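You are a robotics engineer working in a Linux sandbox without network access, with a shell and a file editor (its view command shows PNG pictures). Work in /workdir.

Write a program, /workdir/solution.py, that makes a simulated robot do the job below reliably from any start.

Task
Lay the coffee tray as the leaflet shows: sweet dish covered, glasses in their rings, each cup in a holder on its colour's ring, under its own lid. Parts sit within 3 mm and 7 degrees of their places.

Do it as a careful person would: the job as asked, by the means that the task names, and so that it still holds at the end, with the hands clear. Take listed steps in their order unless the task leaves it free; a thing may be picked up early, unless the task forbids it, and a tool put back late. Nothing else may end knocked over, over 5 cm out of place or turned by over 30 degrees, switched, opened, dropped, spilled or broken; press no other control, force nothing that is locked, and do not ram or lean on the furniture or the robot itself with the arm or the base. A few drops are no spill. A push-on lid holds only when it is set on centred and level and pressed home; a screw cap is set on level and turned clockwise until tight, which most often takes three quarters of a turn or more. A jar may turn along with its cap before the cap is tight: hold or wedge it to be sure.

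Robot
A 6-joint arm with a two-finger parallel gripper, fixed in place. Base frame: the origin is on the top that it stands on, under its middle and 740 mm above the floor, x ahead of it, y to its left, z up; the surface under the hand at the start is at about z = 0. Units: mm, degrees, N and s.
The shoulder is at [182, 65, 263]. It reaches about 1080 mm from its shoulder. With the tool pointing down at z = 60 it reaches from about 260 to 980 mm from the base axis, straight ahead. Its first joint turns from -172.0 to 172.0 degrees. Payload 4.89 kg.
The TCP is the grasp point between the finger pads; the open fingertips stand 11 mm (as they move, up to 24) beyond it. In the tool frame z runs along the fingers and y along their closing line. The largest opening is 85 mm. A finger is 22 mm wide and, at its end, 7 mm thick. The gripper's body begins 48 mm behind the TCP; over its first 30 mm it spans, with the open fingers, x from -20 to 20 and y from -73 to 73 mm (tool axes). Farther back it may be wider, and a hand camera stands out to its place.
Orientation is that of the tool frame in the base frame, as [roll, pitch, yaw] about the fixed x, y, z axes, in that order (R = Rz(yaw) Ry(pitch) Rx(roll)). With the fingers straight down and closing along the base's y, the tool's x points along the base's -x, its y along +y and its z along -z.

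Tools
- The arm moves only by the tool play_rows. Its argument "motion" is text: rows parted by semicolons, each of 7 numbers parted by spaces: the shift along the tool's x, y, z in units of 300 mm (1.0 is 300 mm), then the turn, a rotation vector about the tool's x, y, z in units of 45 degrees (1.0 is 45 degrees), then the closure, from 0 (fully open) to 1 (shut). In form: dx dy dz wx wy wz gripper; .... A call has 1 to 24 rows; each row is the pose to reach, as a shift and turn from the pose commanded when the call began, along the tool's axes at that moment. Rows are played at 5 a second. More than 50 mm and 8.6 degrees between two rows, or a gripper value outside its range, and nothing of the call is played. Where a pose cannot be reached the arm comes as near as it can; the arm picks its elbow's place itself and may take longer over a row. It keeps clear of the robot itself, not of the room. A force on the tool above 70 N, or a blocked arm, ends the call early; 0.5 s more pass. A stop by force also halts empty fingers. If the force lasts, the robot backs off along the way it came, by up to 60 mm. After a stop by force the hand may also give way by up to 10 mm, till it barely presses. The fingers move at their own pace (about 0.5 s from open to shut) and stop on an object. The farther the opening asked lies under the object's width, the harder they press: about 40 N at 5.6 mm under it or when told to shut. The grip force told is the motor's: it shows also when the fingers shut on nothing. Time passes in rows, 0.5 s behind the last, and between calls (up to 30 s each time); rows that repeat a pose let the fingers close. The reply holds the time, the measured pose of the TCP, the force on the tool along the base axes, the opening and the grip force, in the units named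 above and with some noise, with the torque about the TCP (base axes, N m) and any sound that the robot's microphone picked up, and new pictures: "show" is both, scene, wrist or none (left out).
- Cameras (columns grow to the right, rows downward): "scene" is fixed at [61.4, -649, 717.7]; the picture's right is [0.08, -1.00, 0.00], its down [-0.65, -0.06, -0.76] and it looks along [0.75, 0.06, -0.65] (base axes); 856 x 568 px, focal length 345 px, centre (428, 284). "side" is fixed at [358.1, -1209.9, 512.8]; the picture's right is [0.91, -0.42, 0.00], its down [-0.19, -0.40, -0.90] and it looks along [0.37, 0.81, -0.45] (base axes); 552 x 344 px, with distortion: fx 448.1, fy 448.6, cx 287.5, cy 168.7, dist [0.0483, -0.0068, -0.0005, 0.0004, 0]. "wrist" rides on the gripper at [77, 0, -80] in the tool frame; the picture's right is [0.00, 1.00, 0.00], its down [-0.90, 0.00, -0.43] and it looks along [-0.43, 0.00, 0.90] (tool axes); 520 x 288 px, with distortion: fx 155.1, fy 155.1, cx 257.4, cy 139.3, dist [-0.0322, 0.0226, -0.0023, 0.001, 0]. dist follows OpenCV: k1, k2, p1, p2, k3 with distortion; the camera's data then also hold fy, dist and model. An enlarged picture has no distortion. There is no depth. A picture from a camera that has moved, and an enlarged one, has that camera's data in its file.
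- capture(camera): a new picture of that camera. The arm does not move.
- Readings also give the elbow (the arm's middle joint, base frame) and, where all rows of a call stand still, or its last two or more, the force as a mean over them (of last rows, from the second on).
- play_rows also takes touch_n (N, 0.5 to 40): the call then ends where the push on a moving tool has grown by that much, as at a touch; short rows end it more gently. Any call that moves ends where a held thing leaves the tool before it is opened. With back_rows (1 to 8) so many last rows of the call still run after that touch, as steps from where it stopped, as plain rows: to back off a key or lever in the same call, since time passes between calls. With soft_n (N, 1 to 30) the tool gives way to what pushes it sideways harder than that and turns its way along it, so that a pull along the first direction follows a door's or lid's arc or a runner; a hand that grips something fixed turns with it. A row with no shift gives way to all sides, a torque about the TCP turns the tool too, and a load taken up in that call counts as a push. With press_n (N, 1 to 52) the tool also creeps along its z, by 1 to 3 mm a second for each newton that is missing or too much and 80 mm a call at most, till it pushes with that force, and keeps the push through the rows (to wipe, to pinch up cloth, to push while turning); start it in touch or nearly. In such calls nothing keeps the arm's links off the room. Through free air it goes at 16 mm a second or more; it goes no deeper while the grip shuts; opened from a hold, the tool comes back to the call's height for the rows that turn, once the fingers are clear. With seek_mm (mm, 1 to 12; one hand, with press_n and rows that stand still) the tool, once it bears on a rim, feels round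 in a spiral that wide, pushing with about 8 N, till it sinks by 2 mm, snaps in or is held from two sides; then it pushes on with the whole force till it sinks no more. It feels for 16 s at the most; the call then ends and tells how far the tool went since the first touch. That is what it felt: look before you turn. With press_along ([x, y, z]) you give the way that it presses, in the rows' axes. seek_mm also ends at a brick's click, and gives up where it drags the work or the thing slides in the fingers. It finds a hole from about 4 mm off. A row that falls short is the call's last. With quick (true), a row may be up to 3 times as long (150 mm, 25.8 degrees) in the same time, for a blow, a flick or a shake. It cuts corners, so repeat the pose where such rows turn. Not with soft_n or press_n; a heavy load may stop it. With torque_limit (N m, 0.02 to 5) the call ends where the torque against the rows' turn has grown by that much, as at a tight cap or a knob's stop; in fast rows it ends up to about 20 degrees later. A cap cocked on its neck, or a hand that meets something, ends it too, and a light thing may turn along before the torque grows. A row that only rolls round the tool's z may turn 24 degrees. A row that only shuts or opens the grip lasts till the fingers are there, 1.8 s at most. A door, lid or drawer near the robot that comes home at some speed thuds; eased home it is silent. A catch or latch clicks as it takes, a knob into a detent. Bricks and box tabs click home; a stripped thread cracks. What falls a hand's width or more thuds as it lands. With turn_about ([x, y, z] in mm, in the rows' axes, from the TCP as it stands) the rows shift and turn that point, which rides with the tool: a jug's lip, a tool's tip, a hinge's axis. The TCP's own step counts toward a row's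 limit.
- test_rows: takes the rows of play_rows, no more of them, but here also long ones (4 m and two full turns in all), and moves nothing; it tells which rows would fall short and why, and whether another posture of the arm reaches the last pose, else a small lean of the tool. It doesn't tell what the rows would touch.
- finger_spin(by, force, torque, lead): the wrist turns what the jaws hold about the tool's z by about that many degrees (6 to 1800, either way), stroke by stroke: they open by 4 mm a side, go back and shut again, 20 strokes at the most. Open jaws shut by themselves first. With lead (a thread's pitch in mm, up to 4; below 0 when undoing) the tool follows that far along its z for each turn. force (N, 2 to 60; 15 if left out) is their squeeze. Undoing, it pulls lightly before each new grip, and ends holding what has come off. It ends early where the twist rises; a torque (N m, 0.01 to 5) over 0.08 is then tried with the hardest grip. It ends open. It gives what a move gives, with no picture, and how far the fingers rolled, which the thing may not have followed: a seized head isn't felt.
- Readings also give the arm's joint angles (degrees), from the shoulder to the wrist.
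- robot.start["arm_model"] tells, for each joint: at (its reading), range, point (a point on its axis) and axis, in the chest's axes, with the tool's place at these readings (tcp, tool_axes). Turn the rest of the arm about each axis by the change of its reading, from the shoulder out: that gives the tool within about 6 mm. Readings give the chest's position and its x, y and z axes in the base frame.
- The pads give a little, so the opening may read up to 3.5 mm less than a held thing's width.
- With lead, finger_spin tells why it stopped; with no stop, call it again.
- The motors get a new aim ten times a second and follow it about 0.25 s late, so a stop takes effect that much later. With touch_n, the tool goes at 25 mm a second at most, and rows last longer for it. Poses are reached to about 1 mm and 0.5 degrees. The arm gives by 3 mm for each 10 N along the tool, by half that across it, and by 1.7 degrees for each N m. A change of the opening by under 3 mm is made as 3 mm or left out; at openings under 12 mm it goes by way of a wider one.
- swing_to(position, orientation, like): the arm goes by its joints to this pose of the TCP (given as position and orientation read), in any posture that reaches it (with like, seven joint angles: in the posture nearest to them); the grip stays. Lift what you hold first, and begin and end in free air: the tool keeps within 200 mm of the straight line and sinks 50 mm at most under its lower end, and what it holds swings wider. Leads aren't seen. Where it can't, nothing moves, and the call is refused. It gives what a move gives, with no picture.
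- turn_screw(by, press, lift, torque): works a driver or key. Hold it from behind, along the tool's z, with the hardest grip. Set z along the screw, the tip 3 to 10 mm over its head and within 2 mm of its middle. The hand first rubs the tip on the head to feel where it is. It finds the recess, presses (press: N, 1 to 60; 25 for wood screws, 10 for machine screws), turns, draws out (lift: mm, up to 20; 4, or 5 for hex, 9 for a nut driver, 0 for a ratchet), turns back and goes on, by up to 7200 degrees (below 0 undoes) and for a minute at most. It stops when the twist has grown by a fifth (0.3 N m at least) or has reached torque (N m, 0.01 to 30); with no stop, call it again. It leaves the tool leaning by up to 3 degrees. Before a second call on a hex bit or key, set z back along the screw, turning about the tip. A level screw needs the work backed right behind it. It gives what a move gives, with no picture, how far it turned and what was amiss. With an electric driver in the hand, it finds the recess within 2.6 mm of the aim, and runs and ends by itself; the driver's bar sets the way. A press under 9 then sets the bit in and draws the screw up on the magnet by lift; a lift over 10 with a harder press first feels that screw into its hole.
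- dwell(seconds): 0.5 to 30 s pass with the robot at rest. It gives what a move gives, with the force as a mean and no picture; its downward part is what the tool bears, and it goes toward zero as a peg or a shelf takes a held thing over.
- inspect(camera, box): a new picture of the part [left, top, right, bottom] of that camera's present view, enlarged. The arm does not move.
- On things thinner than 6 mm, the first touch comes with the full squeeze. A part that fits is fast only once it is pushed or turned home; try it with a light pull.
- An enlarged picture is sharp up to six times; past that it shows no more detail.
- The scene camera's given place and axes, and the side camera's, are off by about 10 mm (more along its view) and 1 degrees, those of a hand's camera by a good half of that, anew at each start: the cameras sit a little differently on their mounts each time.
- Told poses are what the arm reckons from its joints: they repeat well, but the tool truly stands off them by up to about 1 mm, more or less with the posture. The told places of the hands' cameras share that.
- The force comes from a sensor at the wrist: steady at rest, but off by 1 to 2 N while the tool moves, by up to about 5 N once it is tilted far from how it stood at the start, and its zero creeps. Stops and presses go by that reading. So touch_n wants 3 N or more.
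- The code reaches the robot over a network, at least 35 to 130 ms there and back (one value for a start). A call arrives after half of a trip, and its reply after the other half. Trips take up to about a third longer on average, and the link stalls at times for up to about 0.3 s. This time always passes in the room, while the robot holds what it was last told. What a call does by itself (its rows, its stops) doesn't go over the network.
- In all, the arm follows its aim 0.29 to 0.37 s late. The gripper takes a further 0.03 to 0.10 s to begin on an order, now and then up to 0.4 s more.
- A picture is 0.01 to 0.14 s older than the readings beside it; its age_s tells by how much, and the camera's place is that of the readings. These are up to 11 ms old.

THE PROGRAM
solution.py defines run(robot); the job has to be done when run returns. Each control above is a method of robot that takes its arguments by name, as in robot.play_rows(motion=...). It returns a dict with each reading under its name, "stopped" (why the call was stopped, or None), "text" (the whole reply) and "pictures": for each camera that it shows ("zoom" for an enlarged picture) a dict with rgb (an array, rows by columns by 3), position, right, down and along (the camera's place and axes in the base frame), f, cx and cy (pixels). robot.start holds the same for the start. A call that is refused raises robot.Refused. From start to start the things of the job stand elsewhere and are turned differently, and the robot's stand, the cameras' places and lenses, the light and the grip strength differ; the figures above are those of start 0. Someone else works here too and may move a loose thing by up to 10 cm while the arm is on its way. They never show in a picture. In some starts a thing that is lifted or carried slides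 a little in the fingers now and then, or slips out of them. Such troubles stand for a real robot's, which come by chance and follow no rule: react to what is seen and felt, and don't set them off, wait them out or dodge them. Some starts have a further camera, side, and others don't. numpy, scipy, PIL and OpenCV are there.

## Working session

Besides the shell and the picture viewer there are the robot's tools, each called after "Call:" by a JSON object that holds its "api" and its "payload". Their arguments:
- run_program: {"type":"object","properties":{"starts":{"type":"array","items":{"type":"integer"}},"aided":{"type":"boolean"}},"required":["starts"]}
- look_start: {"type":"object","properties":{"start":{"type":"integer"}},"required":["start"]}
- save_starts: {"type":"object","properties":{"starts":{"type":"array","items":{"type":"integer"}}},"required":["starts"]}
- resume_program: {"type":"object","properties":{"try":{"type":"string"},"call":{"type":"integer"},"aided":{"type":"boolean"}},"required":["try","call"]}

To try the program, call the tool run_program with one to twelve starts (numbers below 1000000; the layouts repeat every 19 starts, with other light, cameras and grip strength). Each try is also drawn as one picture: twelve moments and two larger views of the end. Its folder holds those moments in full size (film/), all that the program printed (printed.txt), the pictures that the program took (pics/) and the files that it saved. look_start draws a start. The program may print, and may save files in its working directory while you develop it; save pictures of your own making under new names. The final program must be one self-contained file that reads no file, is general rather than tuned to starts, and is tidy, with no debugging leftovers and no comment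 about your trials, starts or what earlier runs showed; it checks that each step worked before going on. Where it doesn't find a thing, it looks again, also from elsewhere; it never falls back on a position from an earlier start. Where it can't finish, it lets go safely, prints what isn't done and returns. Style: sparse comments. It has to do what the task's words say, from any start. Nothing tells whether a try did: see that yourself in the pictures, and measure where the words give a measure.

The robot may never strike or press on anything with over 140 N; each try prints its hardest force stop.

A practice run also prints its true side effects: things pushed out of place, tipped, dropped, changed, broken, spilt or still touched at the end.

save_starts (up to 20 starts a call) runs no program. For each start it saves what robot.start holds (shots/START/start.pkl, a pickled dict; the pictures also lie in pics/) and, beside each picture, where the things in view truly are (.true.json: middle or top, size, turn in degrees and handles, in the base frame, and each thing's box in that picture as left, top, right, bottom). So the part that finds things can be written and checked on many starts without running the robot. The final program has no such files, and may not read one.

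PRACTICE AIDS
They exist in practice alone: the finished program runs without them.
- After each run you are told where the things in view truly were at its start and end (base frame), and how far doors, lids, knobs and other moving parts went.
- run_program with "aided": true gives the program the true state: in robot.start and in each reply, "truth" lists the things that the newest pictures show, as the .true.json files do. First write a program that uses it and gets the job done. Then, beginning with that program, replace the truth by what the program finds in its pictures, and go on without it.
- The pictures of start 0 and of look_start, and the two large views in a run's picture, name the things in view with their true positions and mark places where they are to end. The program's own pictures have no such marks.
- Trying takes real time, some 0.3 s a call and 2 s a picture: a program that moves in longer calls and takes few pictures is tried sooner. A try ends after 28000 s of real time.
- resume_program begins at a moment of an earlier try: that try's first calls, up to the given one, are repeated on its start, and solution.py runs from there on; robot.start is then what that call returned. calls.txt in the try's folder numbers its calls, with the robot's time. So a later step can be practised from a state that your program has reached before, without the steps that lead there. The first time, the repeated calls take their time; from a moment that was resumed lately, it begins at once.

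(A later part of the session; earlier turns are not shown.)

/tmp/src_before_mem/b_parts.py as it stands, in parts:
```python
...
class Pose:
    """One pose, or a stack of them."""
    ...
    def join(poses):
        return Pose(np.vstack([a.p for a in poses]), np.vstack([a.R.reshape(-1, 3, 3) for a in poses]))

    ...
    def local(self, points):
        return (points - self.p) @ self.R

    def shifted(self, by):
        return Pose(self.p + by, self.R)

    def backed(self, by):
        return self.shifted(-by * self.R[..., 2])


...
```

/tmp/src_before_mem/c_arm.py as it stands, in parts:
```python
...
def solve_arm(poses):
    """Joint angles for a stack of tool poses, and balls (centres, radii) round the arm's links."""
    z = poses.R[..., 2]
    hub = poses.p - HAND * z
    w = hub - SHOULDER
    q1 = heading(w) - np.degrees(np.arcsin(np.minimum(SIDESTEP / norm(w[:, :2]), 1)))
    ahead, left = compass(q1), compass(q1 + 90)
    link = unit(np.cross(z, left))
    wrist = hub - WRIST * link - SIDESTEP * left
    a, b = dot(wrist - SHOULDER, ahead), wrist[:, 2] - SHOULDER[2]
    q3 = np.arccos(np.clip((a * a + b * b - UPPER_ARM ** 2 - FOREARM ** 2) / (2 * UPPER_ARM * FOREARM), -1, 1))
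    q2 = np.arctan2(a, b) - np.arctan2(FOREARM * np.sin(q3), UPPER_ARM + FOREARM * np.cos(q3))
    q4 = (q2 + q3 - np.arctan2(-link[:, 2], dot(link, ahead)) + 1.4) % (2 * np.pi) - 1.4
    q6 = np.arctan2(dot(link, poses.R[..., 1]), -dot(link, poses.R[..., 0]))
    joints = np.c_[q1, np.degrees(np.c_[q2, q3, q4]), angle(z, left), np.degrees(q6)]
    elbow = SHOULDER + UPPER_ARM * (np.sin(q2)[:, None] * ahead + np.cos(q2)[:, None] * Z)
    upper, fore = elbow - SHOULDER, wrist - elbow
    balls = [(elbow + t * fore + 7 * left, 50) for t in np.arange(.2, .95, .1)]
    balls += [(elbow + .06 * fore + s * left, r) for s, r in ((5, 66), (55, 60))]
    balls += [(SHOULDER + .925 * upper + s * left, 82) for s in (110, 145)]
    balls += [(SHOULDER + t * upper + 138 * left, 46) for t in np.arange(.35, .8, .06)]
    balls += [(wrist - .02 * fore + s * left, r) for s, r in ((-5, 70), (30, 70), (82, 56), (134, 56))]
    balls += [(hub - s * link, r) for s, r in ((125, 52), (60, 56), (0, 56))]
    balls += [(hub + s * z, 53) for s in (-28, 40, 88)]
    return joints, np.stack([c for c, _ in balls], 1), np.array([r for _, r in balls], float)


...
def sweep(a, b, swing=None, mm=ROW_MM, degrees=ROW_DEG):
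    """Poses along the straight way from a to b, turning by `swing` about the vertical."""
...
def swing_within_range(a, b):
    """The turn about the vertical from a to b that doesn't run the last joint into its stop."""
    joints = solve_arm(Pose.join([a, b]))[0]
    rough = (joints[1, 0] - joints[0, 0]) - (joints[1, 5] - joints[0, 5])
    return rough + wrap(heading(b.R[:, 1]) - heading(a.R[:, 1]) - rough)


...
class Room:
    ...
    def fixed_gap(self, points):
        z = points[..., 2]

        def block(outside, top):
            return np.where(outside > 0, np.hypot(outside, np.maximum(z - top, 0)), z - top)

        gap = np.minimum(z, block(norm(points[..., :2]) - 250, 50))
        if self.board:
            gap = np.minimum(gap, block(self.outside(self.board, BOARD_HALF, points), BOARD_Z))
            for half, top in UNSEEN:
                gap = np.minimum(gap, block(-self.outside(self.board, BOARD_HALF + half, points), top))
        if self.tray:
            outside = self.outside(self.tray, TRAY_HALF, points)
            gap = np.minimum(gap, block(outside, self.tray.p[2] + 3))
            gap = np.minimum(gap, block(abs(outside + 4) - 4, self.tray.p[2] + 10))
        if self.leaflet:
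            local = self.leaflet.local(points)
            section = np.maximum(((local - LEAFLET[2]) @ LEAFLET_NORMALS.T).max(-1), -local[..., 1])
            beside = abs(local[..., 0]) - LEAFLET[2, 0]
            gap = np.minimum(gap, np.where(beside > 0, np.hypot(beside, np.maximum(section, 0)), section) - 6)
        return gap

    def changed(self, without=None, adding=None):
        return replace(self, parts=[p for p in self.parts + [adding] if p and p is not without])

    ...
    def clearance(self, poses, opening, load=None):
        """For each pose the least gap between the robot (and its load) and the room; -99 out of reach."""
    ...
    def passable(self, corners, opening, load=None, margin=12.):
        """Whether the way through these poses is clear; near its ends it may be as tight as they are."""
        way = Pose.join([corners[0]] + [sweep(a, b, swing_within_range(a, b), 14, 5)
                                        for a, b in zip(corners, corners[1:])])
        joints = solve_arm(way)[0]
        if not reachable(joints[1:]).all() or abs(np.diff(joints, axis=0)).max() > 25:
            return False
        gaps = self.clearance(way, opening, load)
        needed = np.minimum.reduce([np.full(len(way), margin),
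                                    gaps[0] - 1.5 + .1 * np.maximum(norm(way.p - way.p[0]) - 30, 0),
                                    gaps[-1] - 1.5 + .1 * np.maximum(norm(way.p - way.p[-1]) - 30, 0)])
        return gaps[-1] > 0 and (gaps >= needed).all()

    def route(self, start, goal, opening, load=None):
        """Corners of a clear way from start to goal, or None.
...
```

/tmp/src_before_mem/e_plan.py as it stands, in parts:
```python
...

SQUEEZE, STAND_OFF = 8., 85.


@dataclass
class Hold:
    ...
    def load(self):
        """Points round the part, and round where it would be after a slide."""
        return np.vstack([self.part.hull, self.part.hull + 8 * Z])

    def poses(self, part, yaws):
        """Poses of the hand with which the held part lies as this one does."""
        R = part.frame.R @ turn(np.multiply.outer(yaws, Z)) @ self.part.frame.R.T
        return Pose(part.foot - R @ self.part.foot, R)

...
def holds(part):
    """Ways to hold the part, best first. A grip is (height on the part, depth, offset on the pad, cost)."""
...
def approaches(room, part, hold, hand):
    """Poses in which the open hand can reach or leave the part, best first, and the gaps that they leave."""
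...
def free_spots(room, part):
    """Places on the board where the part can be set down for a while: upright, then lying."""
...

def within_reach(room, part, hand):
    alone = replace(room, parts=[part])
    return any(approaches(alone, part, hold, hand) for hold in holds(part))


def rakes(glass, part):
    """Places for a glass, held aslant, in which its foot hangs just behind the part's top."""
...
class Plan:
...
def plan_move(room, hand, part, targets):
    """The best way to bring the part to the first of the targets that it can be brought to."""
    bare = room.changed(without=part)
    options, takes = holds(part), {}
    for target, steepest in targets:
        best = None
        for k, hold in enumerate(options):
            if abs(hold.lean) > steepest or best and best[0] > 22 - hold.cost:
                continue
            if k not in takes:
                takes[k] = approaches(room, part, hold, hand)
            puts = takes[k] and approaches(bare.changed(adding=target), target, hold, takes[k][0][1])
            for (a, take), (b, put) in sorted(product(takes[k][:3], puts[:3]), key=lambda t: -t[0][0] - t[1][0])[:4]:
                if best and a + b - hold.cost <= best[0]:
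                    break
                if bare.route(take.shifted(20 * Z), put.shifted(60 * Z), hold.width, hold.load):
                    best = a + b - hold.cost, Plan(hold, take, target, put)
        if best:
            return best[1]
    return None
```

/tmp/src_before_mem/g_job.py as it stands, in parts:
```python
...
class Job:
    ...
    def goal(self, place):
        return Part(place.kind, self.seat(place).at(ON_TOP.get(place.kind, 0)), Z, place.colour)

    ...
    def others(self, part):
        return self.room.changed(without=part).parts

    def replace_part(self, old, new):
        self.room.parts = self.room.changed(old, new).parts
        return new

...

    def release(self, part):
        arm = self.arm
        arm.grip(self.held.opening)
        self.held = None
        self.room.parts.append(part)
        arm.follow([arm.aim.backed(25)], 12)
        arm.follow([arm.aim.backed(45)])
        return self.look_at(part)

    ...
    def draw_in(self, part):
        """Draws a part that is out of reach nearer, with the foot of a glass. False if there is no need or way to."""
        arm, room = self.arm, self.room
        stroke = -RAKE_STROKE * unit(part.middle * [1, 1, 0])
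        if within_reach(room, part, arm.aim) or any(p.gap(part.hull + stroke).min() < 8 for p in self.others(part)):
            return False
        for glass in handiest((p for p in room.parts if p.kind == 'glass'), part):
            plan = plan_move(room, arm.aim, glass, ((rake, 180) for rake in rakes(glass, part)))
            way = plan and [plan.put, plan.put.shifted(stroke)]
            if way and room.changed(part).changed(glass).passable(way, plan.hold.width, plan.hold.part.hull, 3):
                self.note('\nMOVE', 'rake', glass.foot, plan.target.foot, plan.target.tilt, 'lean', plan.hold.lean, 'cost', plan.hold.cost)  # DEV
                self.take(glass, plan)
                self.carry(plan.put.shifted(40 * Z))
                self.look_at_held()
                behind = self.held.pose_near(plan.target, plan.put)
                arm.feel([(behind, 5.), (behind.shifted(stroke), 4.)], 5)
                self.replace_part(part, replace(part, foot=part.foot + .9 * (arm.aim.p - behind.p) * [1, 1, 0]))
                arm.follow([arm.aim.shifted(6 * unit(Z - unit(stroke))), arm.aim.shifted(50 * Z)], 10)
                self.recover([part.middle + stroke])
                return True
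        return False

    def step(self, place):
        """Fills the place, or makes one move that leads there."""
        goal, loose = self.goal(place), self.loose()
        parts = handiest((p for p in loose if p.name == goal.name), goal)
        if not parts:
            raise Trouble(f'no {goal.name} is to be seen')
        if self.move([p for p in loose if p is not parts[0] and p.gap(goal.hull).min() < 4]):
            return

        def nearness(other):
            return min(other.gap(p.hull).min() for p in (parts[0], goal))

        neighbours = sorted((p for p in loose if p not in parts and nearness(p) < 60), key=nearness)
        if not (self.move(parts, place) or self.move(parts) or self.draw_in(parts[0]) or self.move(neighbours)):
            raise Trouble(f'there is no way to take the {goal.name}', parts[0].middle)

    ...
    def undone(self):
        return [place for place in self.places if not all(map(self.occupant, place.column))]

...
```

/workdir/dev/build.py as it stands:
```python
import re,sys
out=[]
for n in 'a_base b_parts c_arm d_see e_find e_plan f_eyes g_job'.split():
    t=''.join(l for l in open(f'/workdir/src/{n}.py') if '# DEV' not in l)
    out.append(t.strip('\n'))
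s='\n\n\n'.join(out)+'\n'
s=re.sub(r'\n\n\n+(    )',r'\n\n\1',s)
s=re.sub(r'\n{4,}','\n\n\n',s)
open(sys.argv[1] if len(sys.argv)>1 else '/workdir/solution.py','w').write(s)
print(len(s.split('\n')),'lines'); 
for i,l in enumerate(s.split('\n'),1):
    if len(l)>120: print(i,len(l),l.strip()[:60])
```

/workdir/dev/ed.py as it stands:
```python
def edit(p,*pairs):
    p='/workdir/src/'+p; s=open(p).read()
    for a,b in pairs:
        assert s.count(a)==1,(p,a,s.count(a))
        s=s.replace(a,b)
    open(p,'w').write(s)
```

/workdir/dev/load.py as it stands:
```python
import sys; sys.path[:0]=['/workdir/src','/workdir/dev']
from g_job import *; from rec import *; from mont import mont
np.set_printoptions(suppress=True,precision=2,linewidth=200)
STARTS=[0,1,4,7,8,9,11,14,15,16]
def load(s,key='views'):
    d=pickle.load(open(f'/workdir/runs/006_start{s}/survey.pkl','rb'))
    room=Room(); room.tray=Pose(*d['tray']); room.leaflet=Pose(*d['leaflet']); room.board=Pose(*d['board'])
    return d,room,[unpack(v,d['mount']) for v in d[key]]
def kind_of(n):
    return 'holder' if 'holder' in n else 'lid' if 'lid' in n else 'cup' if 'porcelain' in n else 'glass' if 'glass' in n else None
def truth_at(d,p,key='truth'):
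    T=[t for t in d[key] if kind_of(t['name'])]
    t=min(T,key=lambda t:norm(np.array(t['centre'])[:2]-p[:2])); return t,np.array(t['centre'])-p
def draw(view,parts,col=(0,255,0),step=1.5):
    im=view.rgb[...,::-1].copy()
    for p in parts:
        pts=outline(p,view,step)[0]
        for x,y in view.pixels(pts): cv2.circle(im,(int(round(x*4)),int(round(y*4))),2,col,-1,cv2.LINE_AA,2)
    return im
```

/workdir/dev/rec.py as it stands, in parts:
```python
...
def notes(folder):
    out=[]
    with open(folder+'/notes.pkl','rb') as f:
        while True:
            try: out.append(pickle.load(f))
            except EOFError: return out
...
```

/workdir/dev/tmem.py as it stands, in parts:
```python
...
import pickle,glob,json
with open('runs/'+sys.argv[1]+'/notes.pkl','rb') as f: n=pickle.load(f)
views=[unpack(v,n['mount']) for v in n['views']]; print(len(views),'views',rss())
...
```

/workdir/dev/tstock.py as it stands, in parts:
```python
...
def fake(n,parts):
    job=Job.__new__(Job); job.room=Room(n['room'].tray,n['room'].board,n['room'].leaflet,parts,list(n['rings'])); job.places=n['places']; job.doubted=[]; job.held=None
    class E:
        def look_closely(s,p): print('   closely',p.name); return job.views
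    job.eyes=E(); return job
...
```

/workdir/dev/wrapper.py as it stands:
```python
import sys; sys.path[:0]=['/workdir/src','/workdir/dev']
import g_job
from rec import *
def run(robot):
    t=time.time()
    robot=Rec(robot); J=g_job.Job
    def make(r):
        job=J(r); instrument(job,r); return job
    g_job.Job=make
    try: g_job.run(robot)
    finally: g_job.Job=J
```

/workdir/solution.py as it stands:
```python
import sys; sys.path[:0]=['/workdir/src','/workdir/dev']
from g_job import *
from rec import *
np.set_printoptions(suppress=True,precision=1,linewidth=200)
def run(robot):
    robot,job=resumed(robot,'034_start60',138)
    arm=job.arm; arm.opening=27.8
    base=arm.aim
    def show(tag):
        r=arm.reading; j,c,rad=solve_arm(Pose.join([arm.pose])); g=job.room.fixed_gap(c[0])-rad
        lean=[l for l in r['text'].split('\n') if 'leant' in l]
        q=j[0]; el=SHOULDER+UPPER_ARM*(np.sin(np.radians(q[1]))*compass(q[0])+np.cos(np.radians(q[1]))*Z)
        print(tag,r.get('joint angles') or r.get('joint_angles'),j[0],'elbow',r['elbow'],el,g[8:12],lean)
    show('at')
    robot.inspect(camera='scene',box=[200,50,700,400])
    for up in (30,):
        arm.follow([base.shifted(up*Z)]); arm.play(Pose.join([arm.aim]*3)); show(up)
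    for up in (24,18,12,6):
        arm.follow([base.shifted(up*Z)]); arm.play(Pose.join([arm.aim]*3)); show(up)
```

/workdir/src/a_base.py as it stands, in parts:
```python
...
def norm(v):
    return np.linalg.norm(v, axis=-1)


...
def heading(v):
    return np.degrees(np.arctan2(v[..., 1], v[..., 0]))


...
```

```bash
cd /workdir; cp dev/wrapper.py solution.py; cat > /tmp/t.py <<'E'
import sys; sys.path[:0]=['/workdir/dev']
from load import *
import glob
for run in sorted(glob.glob('runs/03[124]_*')):
    try: N=notes(run)
    except Exception: continue
    room=N[0]['room']; P=[Pose(*v['hand']) for n in N if n['words'][0] in ('look','held','seat') for v in n['views']]
    P=Pose.join(P); P=Pose.join([P,P.backed(-25)])
    j,c,r=solve_arm(P); g=room.fixed_gap(c)-r
    print(run[5:],'fore %.0f elbow %.0f upper %.0f wrist %.0f'%(g[:,:10].min(),g[:,10:12].min(),g[:,12:20].min(),g[:,20:].min()),end=' || ')
E
python /tmp/t.py; echo; cat > /tmp/t2.py <<'E'
import sys; sys.path[:0]=['/workdir/dev']
from load import *
from tstock import fake
import e_plan,c_arm
N=notes('runs/034_start60')
for call in (93,130):
    n=[n for n in N if n['n']==call and n['words'][0] in('look','stock')][-1]
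    job=fake(n,list(n['room'].parts)); hand=Pose(*n['views'][-1]['hand'])
    part=[p for p in job.room.parts if p.kind=='cover'][0]
    for name,f in (('reach',lambda:within_reach(job.room,part,hand)),('place',lambda:plan_move(job.room,hand,part,[(job.goal(job.places[1]),30)])),('park',lambda:plan_move(job.room,hand,part,((s,180) for s in free_spots(job.room,part))))):
        t=time.process_time(); r=f(); print(call,name,bool(r),'%.1fs'%(time.process_time()-t),flush=True)
E
OMP_NUM_THREADS=1 timeout 550 python /tmp/t2.py
```

```text
031_start34 fore -5 elbow 15 upper 95 wrist 17 || 031_start38 fore 32 elbow 41 upper 88 wrist 21 || 031_start40 fore 27 elbow 20 upper 69 wrist 24 || 031_start41 fore -11 elbow -12 upper 80 wrist 9 || 032_start39 fore 57 elbow 131 upper 64 wrist 4 || 032_start42 fore 57 elbow 12 upper 38 wrist -3 || 032_start45 fore 36 elbow 24 upper 94 wrist 11 || 032_start46 fore 4 elbow 6 upper 79 wrist 9 || 032_start47 fore 38 elbow 47 upper 9 wrist 17 || 032_start52 fore 64 elbow 30 upper 39 wrist 25 || 032_start54 fore 24 elbow 26 upper 88 wrist 6 || 034_start55 fore 61 elbow 27 upper 70 wrist 18 || 034_start56 fore 91 elbow 28 upper 41 wrist 43 || 034_start60 fore -7 elbow -10 upper 80 wrist 32 || 034_start62 fore 60 elbow 42 upper 91 wrist 43 || 034_start63 fore 26 elbow 23 upper 92 wrist 30 || 034_start67 fore 65 elbow 29 upper 61 wrist 37 || 034_start68 fore 24 elbow 11 upper 66 wrist 13 || 034_start69 fore 64 elbow 47 upper 82 wrist 12 || 034_start70 fore 33 elbow 25 upper 97 wrist 30 || 034_start72 fore -10 elbow 13 upper 98 wrist 15 || 
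93 reach False 0.1s
93 place False 0.0s
93 park False 0.1s
130 reach True 0.0s
130 place False 79.3s
```

```bash
cd /workdir; cat > /tmp/t2.py <<'E'
import sys; sys.path[:0]=['/workdir/dev']
from load import *
from tstock import fake
N=notes('runs/034_start60')
n=[n for n in N if n['n']==130 and n['words'][0] in('look','stock')][-1]
job=fake(n,list(n['room'].parts)); hand=Pose(*n['views'][-1]['hand']); room=job.room
part=[p for p in job.room.parts if p.kind=='cover'][0]; target=job.goal(job.places[1]); bare=room.changed(part)
for hold in holds(part):
    T=approaches(room,part,hold,hand)
    if not T: continue
    P=approaches(bare.changed(adding=target),target,hold,T[0][1])
    take=T[0][1]
    print('lean',hold.lean,'cost',hold.cost,len(T),len(P),solve_arm(Pose.join([take]))[0][0].round(),room.clearance(Pose.join([take]),hold.opening).round(1),end=' ')
    if P: print('put',solve_arm(Pose.join([P[0][1]]))[0][0].round(),end=' ')
    up=Pose.join([take.shifted(z*Z) for z in (20,50,80,110,150)])
    print('up',bare.clearance(up,hold.width,hold.load).round(0),solve_arm(up)[0][:,2].round())
    if P and hold.cost<4.6:
        a,b=take.shifted(80*Z),P[0][1].shifted(60*Z); w=sweep(a,b,swing_within_range(a,b),30,10)
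        print('    ',bare.clearance(w,hold.width,hold.load).round(0),solve_arm(w)[0][:,2].round())
E
OMP_NUM_THREADS=1 timeout 550 python /tmp/t2.py | head -30
```

```text
lean 28.0 cost 4.0 3 43 [-17.  80.  26. 134.  85.  -9.] [3.8] put [-37.  41. 104. 173.  87.  -6.] up [ 7. 10. 30. 50. 58.] [27. 27. 26. 24. 21.]
     [29. 30. 31. 32. 38. 34. 48. 67. 70. 76. 77. 65. 53.] [ 38.  48.  55.  62.  68.  73.  79.  83.  88.  92.  96. 100. 103.]
lean -28.0 cost 4.5 1 42 [-18.  80.  26. 133.  81. 164.] [1.7] put [-45.  41.  97. 150.  64. 115.] up [ 7. 10. 30. 47. 54.] [26. 26. 25. 24. 20.]
     [29. 30. 31. 32. 37. 34. 47. 67. 70. 76. 77. 78. 80.] [38. 47. 54. 60. 66. 71. 76. 80. 84. 87. 90. 93. 96.]
lean 35.0 cost 5.0 7 28 [-20.  77.  35. 144.  75. -23.] [2.7] put [-46.  42. 104. 169.  63. -47.] up [ 7. 11. 31. 68. 82.] [35. 36. 35. 35. 33.]
lean -35.0 cost 5.5 4 28 [-21.  78.  32. 140.  70. 149.] [2.7] put [-47.  42.  99. 155.  57. 114.] up [ 8. 12. 31. 58. 71.] [33. 33. 33. 32. 30.]
lean 28.0 cost 5.5 3 42 [-18.  79.  27. 133.  81. -16.] [5.2] put [-39.  40. 104. 172.  83. -14.] up [ 7. 10. 30. 50. 57.] [27. 27. 26. 24. 21.]
lean 42.0 cost 6.0 3 22 [-21.  77.  41. 156.  71. -22.] [2.] put [-49.  44. 104. 170.  53. -56.] up [ 7. 11. 31. 78. 95.] [42. 43. 43. 43. 42.]
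lean -28.0 cost 6.0 1 40 [-18.  79.  27. 133.  81. 164.] [5.2] put [-45.  41.  97. 149.  64. 115.] up [ 7. 10. 30. 50. 57.] [27. 27. 26. 24. 21.]
lean -42.0 cost 6.5 3 22 [-22.  78.  38. 152.  66. 151.] [2.] put [-50.  44. 102. 161.  50. 114.] up [ 8. 12. 31. 69. 86.] [39. 40. 40. 40. 39.]
lean 35.0 cost 6.5 7 28 [-21.  78.  33. 140.  70. -31.] [4.9] put [-46.  42. 104. 169.  63. -48.] up [ 8. 12. 31. 61. 74.] [33. 34. 33. 32. 30.]
lean -35.0 cost 7.0 4 28 [-21.  78.  33. 140.  70. 149.] [4.9] put [-47.  42. 100. 155.  57. 114.] up [ 8. 12. 31. 61. 74.] [33. 34. 33. 32. 30.]
lean 42.0 cost 7.5 6 22 [-22.  77.  39. 152.  66. -30.] [4.] put [-49.  43. 105. 170.  53. -57.] up [ 8. 12. 31. 72. 89.] [40. 41. 41. 41. 40.]
lean -42.0 cost 8.0 5 22 [-22.  77.  39. 152.  66. 150.] [4.1] put [-50.  43. 102. 161.  50. 113.] up [ 8. 12. 31. 72. 89.] [40. 41. 41. 41. 40.]
lean 28.0 cost 9.0 3 43 [-17.  80.  26. 134.  85.  -9.] [1.9] put [-37.  41. 104. 173.  87.  -6.] up [ 7. 10. 30. 50. 58.] [27. 27. 26. 24. 21.]
lean 28.0 cost 9.0 2 42 [-20.  79.  28. 132.  78. -24.] [2.9] put [-40.  41. 105. 171.  78. -23.] up [ 7. 11. 30. 50. 59.] [28. 28. 27. 26. 22.]
lean -28.0 cost 9.5 1 42 [-18.  80.  26. 133.  81. 164.] [1.7] put [-45.  41.  97. 150.  64. 115.] up [ 7. 10. 30. 47. 54.] [26. 26. 25. 24. 20.]
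lean -28.0 cost 9.5 2 40 [-20.  79.  28. 132.  78. 156.] [2.9] put [-46.  41.  97. 150.  64. 115.] up [ 7. 11. 30. 50. 59.] [28. 28. 27. 26. 22.]
lean 28.0 cost 10.5 3 42 [-17.  79.  27. 134.  85.  -9.] [3.5] put [-37.  41. 104. 172.  87.  -6.] up [ 7. 10. 30. 53. 61.] [28. 27. 27. 25. 22.]
lean -28.0 cost 11.0 1 40 [-18.  79.  27. 133.  81. 164.] [3.5] put [-45.  41.  97. 149.  64. 115.] up [ 7. 10. 30. 50. 57.] [27. 27. 26. 24. 21.]
lean 35.0 cost 11.5 7 28 [-20.  77.  35. 144.  75. -23.] [3.2] put [-46.  42. 104. 169.  63. -48.] up [ 7. 11. 31. 71. 84.] [36. 36. 36. 35. 33.]
lean -35.0 cost 12.0 4 28 [-21.  78.  33. 140.  70. 149.] [3.2] put [-47.  42. 100. 155.  57. 114.] up [ 8. 12. 31. 61. 74.] [33. 34. 33. 32. 30.]
lean 42.0 cost 12.5 6 22 [-22.  77.  39. 152.  66. -30.] [2.3] put [-49.  43. 105. 170.  53. -57.] up [ 8. 12. 31. 72. 89.] [40. 41. 41. 41. 40.]
lean -42.0 cost 13.0 5 22 [-22.  77.  39. 152.  66. 150.] [2.3] put [-50.  43. 102. 161.  50. 113.] up [ 8. 12. 31. 72. 89.] [40. 41. 41. 41. 40.]
```

```bash
cd /workdir; cat > /tmp/e.py <<'E'
import sys; sys.path.insert(0,'/workdir/dev')
from ed import edit
edit('c_arm.py',
("s * left, 82) for s in (110, 145)]","s * left, 89) for s in (110, 145)]"),
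("np.hypot(beside, np.maximum(section, 0)), section) - 6)","np.hypot(beside, np.maximum(section, 0)), section) - 9)"),
("""        needed = np.minimum.reduce([np.full(len(way), margin),
                                    gaps[0] - 1.5 + .1 * np.maximum(norm(way.p - way.p[0]) - 30, 0),
                                    gaps[-1] - 1.5 + .1 * np.maximum(norm(way.p - way.p[-1]) - 30, 0)])
""","""        needed = margin
        for end in (0, -1):
            off = way.p - way.p[end]
            shaft = (norm(off[:, :2]) < 2) & (norm(off) < 70)
            funnel = gaps[end] - 1.5 + .1 * np.maximum(norm(off) - 30, 0)
            needed = np.minimum(needed, np.where(shaft, min(gaps[end] - 1.5, 1.5), funnel))
"""),
("near its ends it may be as tight as they are.","near and just above its ends it may be tight."))
edit('e_plan.py',
("""    options, takes = holds(part), {}
""","""    options, takes, dead_ends = holds(part), {}, 0
"""),
("""                if best and a + b - hold.cost <= best[0]:
                    break
                if bare.route(take.shifted(20 * Z), put.shifted(60 * Z), hold.width, hold.load):
                    best = a + b - hold.cost, Plan(hold, take, target, put)
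""","""                if dead_ends > DEAD_ENDS or best and a + b - hold.cost <= best[0]:
                    break
                if bare.route(take.shifted(20 * Z), put.shifted(60 * Z), hold.width, hold.load):
                    best = a + b - hold.cost, Plan(hold, take, target, put)
                else:
                    dead_ends += 1
"""),
("SQUEEZE, STAND_OFF = 8., 85.\n","SQUEEZE, STAND_OFF = 8., 85.\nDEAD_ENDS = 30\n"))
E
python /tmp/e.py; cat > dev/tplan.py <<'E'
"""dry-run of the whole plan from each run's first stock"""
import sys; sys.path[:0]=['/workdir/dev']
from load import *
from tstock import fake
import g_job
for run in sys.argv[1:]:
    with open(run+'/notes.pkl','rb') as f: n=pickle.load(f)
    job=fake(n,list(n['room'].parts)); out=[]
    class A:
        aim=Pose(*n['views'][-1]['hand'])
        def feel(s,legs,f): s.aim=legs[-1][0]
        def follow(s,c,mm=0): s.aim=c[-1]
    job.arm=arm=A(); job.note=lambda *a,**k:None
    def take(part,plan):
        job.replace_part(part,None); job.held=plan.hold; job.was=part; arm.aim=plan.take
        j,c,r=solve_arm(Pose.join([plan.take,plan.put])); g=(job.room.fixed_gap(c)-r).min()
        if g<8 or plan.hold.cost>4: out.append(f'{part.name} lean{plan.hold.lean:.0f} c{plan.hold.cost:.0f} g{g:.0f}')
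    def set_down(target,put,place=None):
        job.room.parts.append(target); arm.aim=put.backed(70); job.held=None
        if not place: out.append('park '+target.name)
    job.take,job.set_down=take,set_down; job.carry=lambda p:None; job.look_at_held=lambda:None
    def recover(points): out.append('RAKE'); job.room.parts.append(job.was); job.held=None; arm.aim=arm.aim.shifted(150*Z)
    job.recover=recover
    t=time.process_time(); k=0
    while job.undone() and k<40:
        k+=1
        try: job.step(job.undone()[0])
        except Trouble as e: out.append('STUCK '+e.args[0]); break
    print(run[5:],'L%d'%(int(run.split('start')[1])%19),k,'steps %.0fs'%(time.process_time()-t),out,flush=True)
E
export OMP_NUM_THREADS=1 OPENBLAS_NUM_THREADS=1; (timeout 560 python dev/tplan.py runs/034_* > /tmp/a.txt 2>&1) & timeout 560 python dev/tplan.py runs/031_* $(ls -d runs/032_*) > /tmp/b.txt 2>&1; wait; cut -c1-300 /tmp/a.txt /tmp/b.txt
```

```text
034_start55 L17 18 steps 3s []
034_start56 L18 18 steps 3s []
034_start60 L3 19 steps 8s ['glass lean7 c6 g9', 'RAKE', 'cover lean28 c9 g2']
034_start62 L5 18 steps 3s []
034_start63 L6 18 steps 3s []
034_start67 L10 18 steps 3s []
034_start68 L11 21 steps 8s ['cover lean42 c8 g8', 'park cover', 'blue cup lean-90 c5 g29', 'park blue cup', 'park blue cup']
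034_start69 L12 18 steps 3s ['holder lean0 c0 g8']
034_start70 L13 18 steps 3s ['holder lean28 c9 g17']
034_start72 L15 19 steps 4s ['RAKE']
031_start34 L15 19 steps 4s ['RAKE']
031_start38 L0 18 steps 3s []
031_start40 L2 18 steps 3s []
031_start41 L3 20 steps 8s ['glass lean7 c6 g8', 'RAKE', 'cover lean35 c6 g7', 'park cover']
032_start39 L1 21 steps 15s ['glass lean90 c8 g15', 'park glass', 'glass lean-70 c4 g46', 'park glass', 'holder lean-90 c5 g18', 'park holder']
032_start42 L4 21 steps 13s ['glass lean-80 c5 g8', 'park glass', 'blue cup lean90 c5 g25', 'park blue cup', 'park blue cup']
032_start45 L7 18 steps 3s ['glass lean28 c6 g10']
032_start46 L8 19 steps 6s ['glass lean-70 c4 g11', 'park glass', 'yellow lid lean28 c6 g3']
032_start47 L9 2 steps 1s ['park green lid', 'STUCK there is no way to take the dish']
032_start52 L14 19 steps 4s ['glass lean-70 c4 g32', 'park glass']
032_start54 L16 22 steps 13s ['glass lean-70 c3 g8', 'park glass', 'glass lean-90 c5 g25', 'park glass', 'glass lean-60 c5 g57', 'park glass', 'park yellow cup']
```

```bash
cd /workdir; cat > /tmp/t2.py <<'E'
import sys; sys.path[:0]=['/workdir/dev']
from load import *
from tstock import fake
N=notes('runs/032_start47'); n=N[0]
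job=fake(n,list(n['room'].parts)); hand=Pose(*n['views'][-1]['hand']); room=job.room
part=[p for p in job.room.parts if p.kind=='dish'][0]
print(part.foot,room.leaflet.p,heading(room.leaflet.R[:,0]),[(p.name,p.foot.round()) for p in room.parts if norm(p.foot-part.foot)<130])
alone=replace(room,parts=[part]); print('within',within_reach(room,part,hand))
res=[]
for hold in holds(part):
    P=hold.poses(part,np.arange(0,360,7.5)); g=np.min([alone.clearance(P.backed(b),hold.opening) for b in (0,12,30,55,85)],0); k=g.argmax()
    j,c,r=solve_arm(P[k:k+1]); gl=room.fixed_gap(c[0])-r
    res.append((round(g[k],1),hold.lean,hold.cost,j[0].round(),int(gl.argmin()),gl.min().round(1),room.leaflet.local(c[0][gl.argmin()]).round()))
for r in sorted(res,key=lambda r:-r[0])[:6]: print(r)
for m in N[1:5]: print(m['words'][:8])
for rake in rakes([p for p in room.parts if p.kind=='glass'][0],part):
    best=[]
    for hold in holds([p for p in room.parts if p.kind=='glass'][0]):
        P=hold.poses(rake,np.arange(0,360,7.5)); g=alone.clearance(P,hold.opening); best.append((g.max().round(1),hold.lean))
    print('rake',rake.foot,rake.tilt,sorted(best)[-3:])
E
python /tmp/t2.py
```

```text
[ 801.19 -686.02   12.  ] [ 438.21 -306.87    0.  ] 86.1669571898012 [('dish', array([ 801., -686.,   12.])), ('holder', array([ 709., -609.,   12.])), ('green lid', array([ 718., -700.,   12.])), ('yellow cup', array([ 816., -562.,   12.]))]
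within True
(np.float64(2.2), np.float64(42.0), np.float64(11.0), array([-52.,  77.,  45., 163.,  86.,  -5.]), 15, np.float64(2.2), array([212., 148., 315.]))
(np.float64(2.2), np.float64(42.0), np.float64(16.0), array([-52.,  77.,  45., 163.,  86.,  -5.]), 15, np.float64(2.2), array([212., 148., 315.]))
(np.float64(1.8), np.float64(35.0), np.float64(10.0), array([-51.,  77.,  39., 151.,  86.,  -5.]), 15, np.float64(1.8), array([212., 148., 315.]))
(np.float64(1.8), np.float64(35.0), np.float64(15.0), array([-51.,  77.,  39., 151.,  86.,  -5.]), 15, np.float64(1.8), array([212., 148., 315.]))
(np.float64(1.3), np.float64(-42.0), np.float64(11.5), array([-53.,  76.,  45., 162.,  80., 168.]), 14, np.float64(1.3), array([224., 167., 310.]))
(np.float64(1.3), np.float64(-42.0), np.float64(16.5), array([-53.,  76.,  45., 162.,  80., 168.]), 14, np.float64(1.3), array([224., 167., 310.]))
('\nMOVE', 'dish', array([ 801.19, -686.02,   12.  ]), np.float64(0.0), 'lean', np.float64(-35.0), 'cost', np.float64(10.5))
('look', 'dish', array([ 0.11, -0.42,  0.  ]), np.float64(0.0), np.float64(0.7146310509922003))
('look', 'dish', array([0.18, 0.16, 0.  ]), np.float64(0.0), np.float64(0.7050760716143514))
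('held', array([ 1.46, -1.13,  0.  ]), np.float64(0.6890997641216287), 'free', array([-0.17, -0.07, -0.9 ]), np.float64(3.9644375679685258), np.float64(0.6969040222881199))
rake [ 843.73 -722.45   43.7 ] 29.999999999999993 [(np.float64(5.7), np.float64(-14.0)), (np.float64(6.1), np.float64(14.0)), (np.float64(6.1), np.float64(14.0))]
rake [ 845.25 -723.75   46.18] 40.00000000000001 [(np.float64(8.9), np.float64(-7.0)), (np.float64(8.9), np.float64(7.0)), (np.float64(8.9), np.float64(7.0))]
rake [ 848.29 -726.35   48.33] 50.0 [(np.float64(7.1), np.float64(-7.0)), (np.float64(7.1), np.float64(7.0)), (np.float64(7.1), np.float64(7.0))]
```

View /workdir/runs/032_start47/film/00_0s.png

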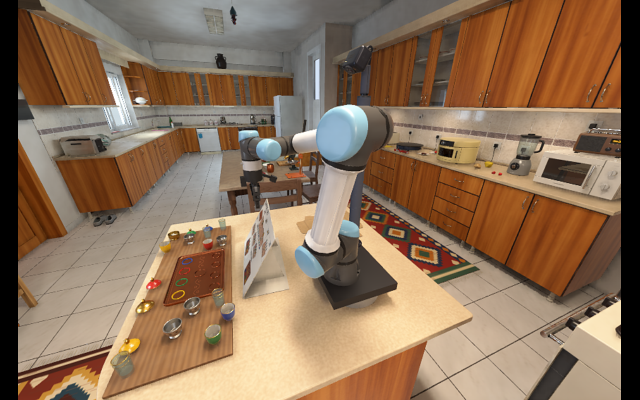

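```bash
cd /workdir; cat > /tmp/e.py <<'E'
import sys; sys.path.insert(0,'/workdir/dev')
from ed import edit
edit('e_plan.py',
("""def within_reach(room, part, hand):
    alone = replace(room, parts=[part])
    return any(approaches(alone, part, hold, hand) for hold in holds(part))
""","""def leeway(room, part):
    \"\"\"The gap that the robot has at best in taking the part, were it the only one.\"\"\"
    bare = replace(room, parts=[])
    return max(bare.clearance(hold.poses(part, np.arange(0, 360, 7.5)), hold.opening).max() for hold in holds(part))
"""))
edit('g_job.py',
("""        if within_reach(room, part, arm.aim) or any(p.gap(part.hull + stroke).min() < 8 for p in self.others(part)):
            return False
""","""        drawn = replace(part, foot=part.foot + stroke)
        if leeway(room, part) > min(8, leeway(room, drawn)) or any(p.gap(drawn.hull).min() < 8 for p in self.others(part)):
            return False
"""),
("self.recover([part.middle + stroke])","self.recover([drawn.middle])"),
("nearness(p) < 60","nearness(p) < 90"),
("""Draws a part that is out of reach nearer, with the foot of a glass. False if there is no need or way to.""","""Draws a part that is too far off nearer, with the foot of a glass. False if there is no need or way to."""))
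edit('g_job.py',
("""        if leeway(room, part) > min(8, leeway(room, drawn)) or any(p.gap(drawn.hull).min() < 8 for p in self.others(part)):
            return False
""","""        blocked = any(other.gap(drawn.hull).min() < 8 for other in self.others(part))
        if blocked or leeway(room, part) > min(8, leeway(room, drawn)):
            return False
"""))
E
python /tmp/e.py; export OMP_NUM_THREADS=1 OPENBLAS_NUM_THREADS=1; timeout 560 python dev/tplan.py runs/032_start47 runs/0*_start9 runs/031_start41 runs/034_start72 runs/028_start22 2>&1 | cut -c1-300; sed -i 's/def release(self, part)/&/' src/g_job.py
```

```text
032_start47 L9 19 steps 7s ['glass lean14 c7 g6', 'RAKE', 'dish lean21 c4 g9']
Traceback (most recent call last):
  File "/workdir/dev/tplan.py", line 7, in <module>
    with open(run+'/notes.pkl','rb') as f: n=pickle.load(f)
         ~~~~^^^^^^^^^^^^^^^^^^^^^^^
FileNotFoundError: [Errno 2] No such file or directory: 'runs/006_start9/notes.pkl'
```

```bash
cd /workdir; export OMP_NUM_THREADS=1 OPENBLAS_NUM_THREADS=1; timeout 560 python dev/tplan.py runs/031_start41 runs/034_start72 runs/028_start22 runs/034_start60 runs/032_start46 runs/034_start68 2>&1 | cut -c1-300; python dev/build.py /tmp/built.py; cp dev/wrapper.py solution.py
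```

```text
031_start41 L3 20 steps 9s ['glass lean7 c6 g8', 'RAKE', 'cover lean35 c6 g7', 'park cover']
034_start72 L15 19 steps 5s ['RAKE']
028_start22 L3 19 steps 8s ['glass lean14 c7 g2', 'RAKE', 'cover lean28 c9 g3']
034_start60 L3 19 steps 8s ['glass lean7 c6 g9', 'RAKE', 'cover lean28 c9 g2']
032_start46 L8 19 steps 7s ['glass lean-70 c4 g11', 'park glass', 'yellow lid lean28 c6 g3']
034_start68 L11 21 steps 9s ['cover lean42 c8 g8', 'park cover', 'blue cup lean-90 c5 g29', 'park blue cup', 'park blue cup']
1817 lines
```

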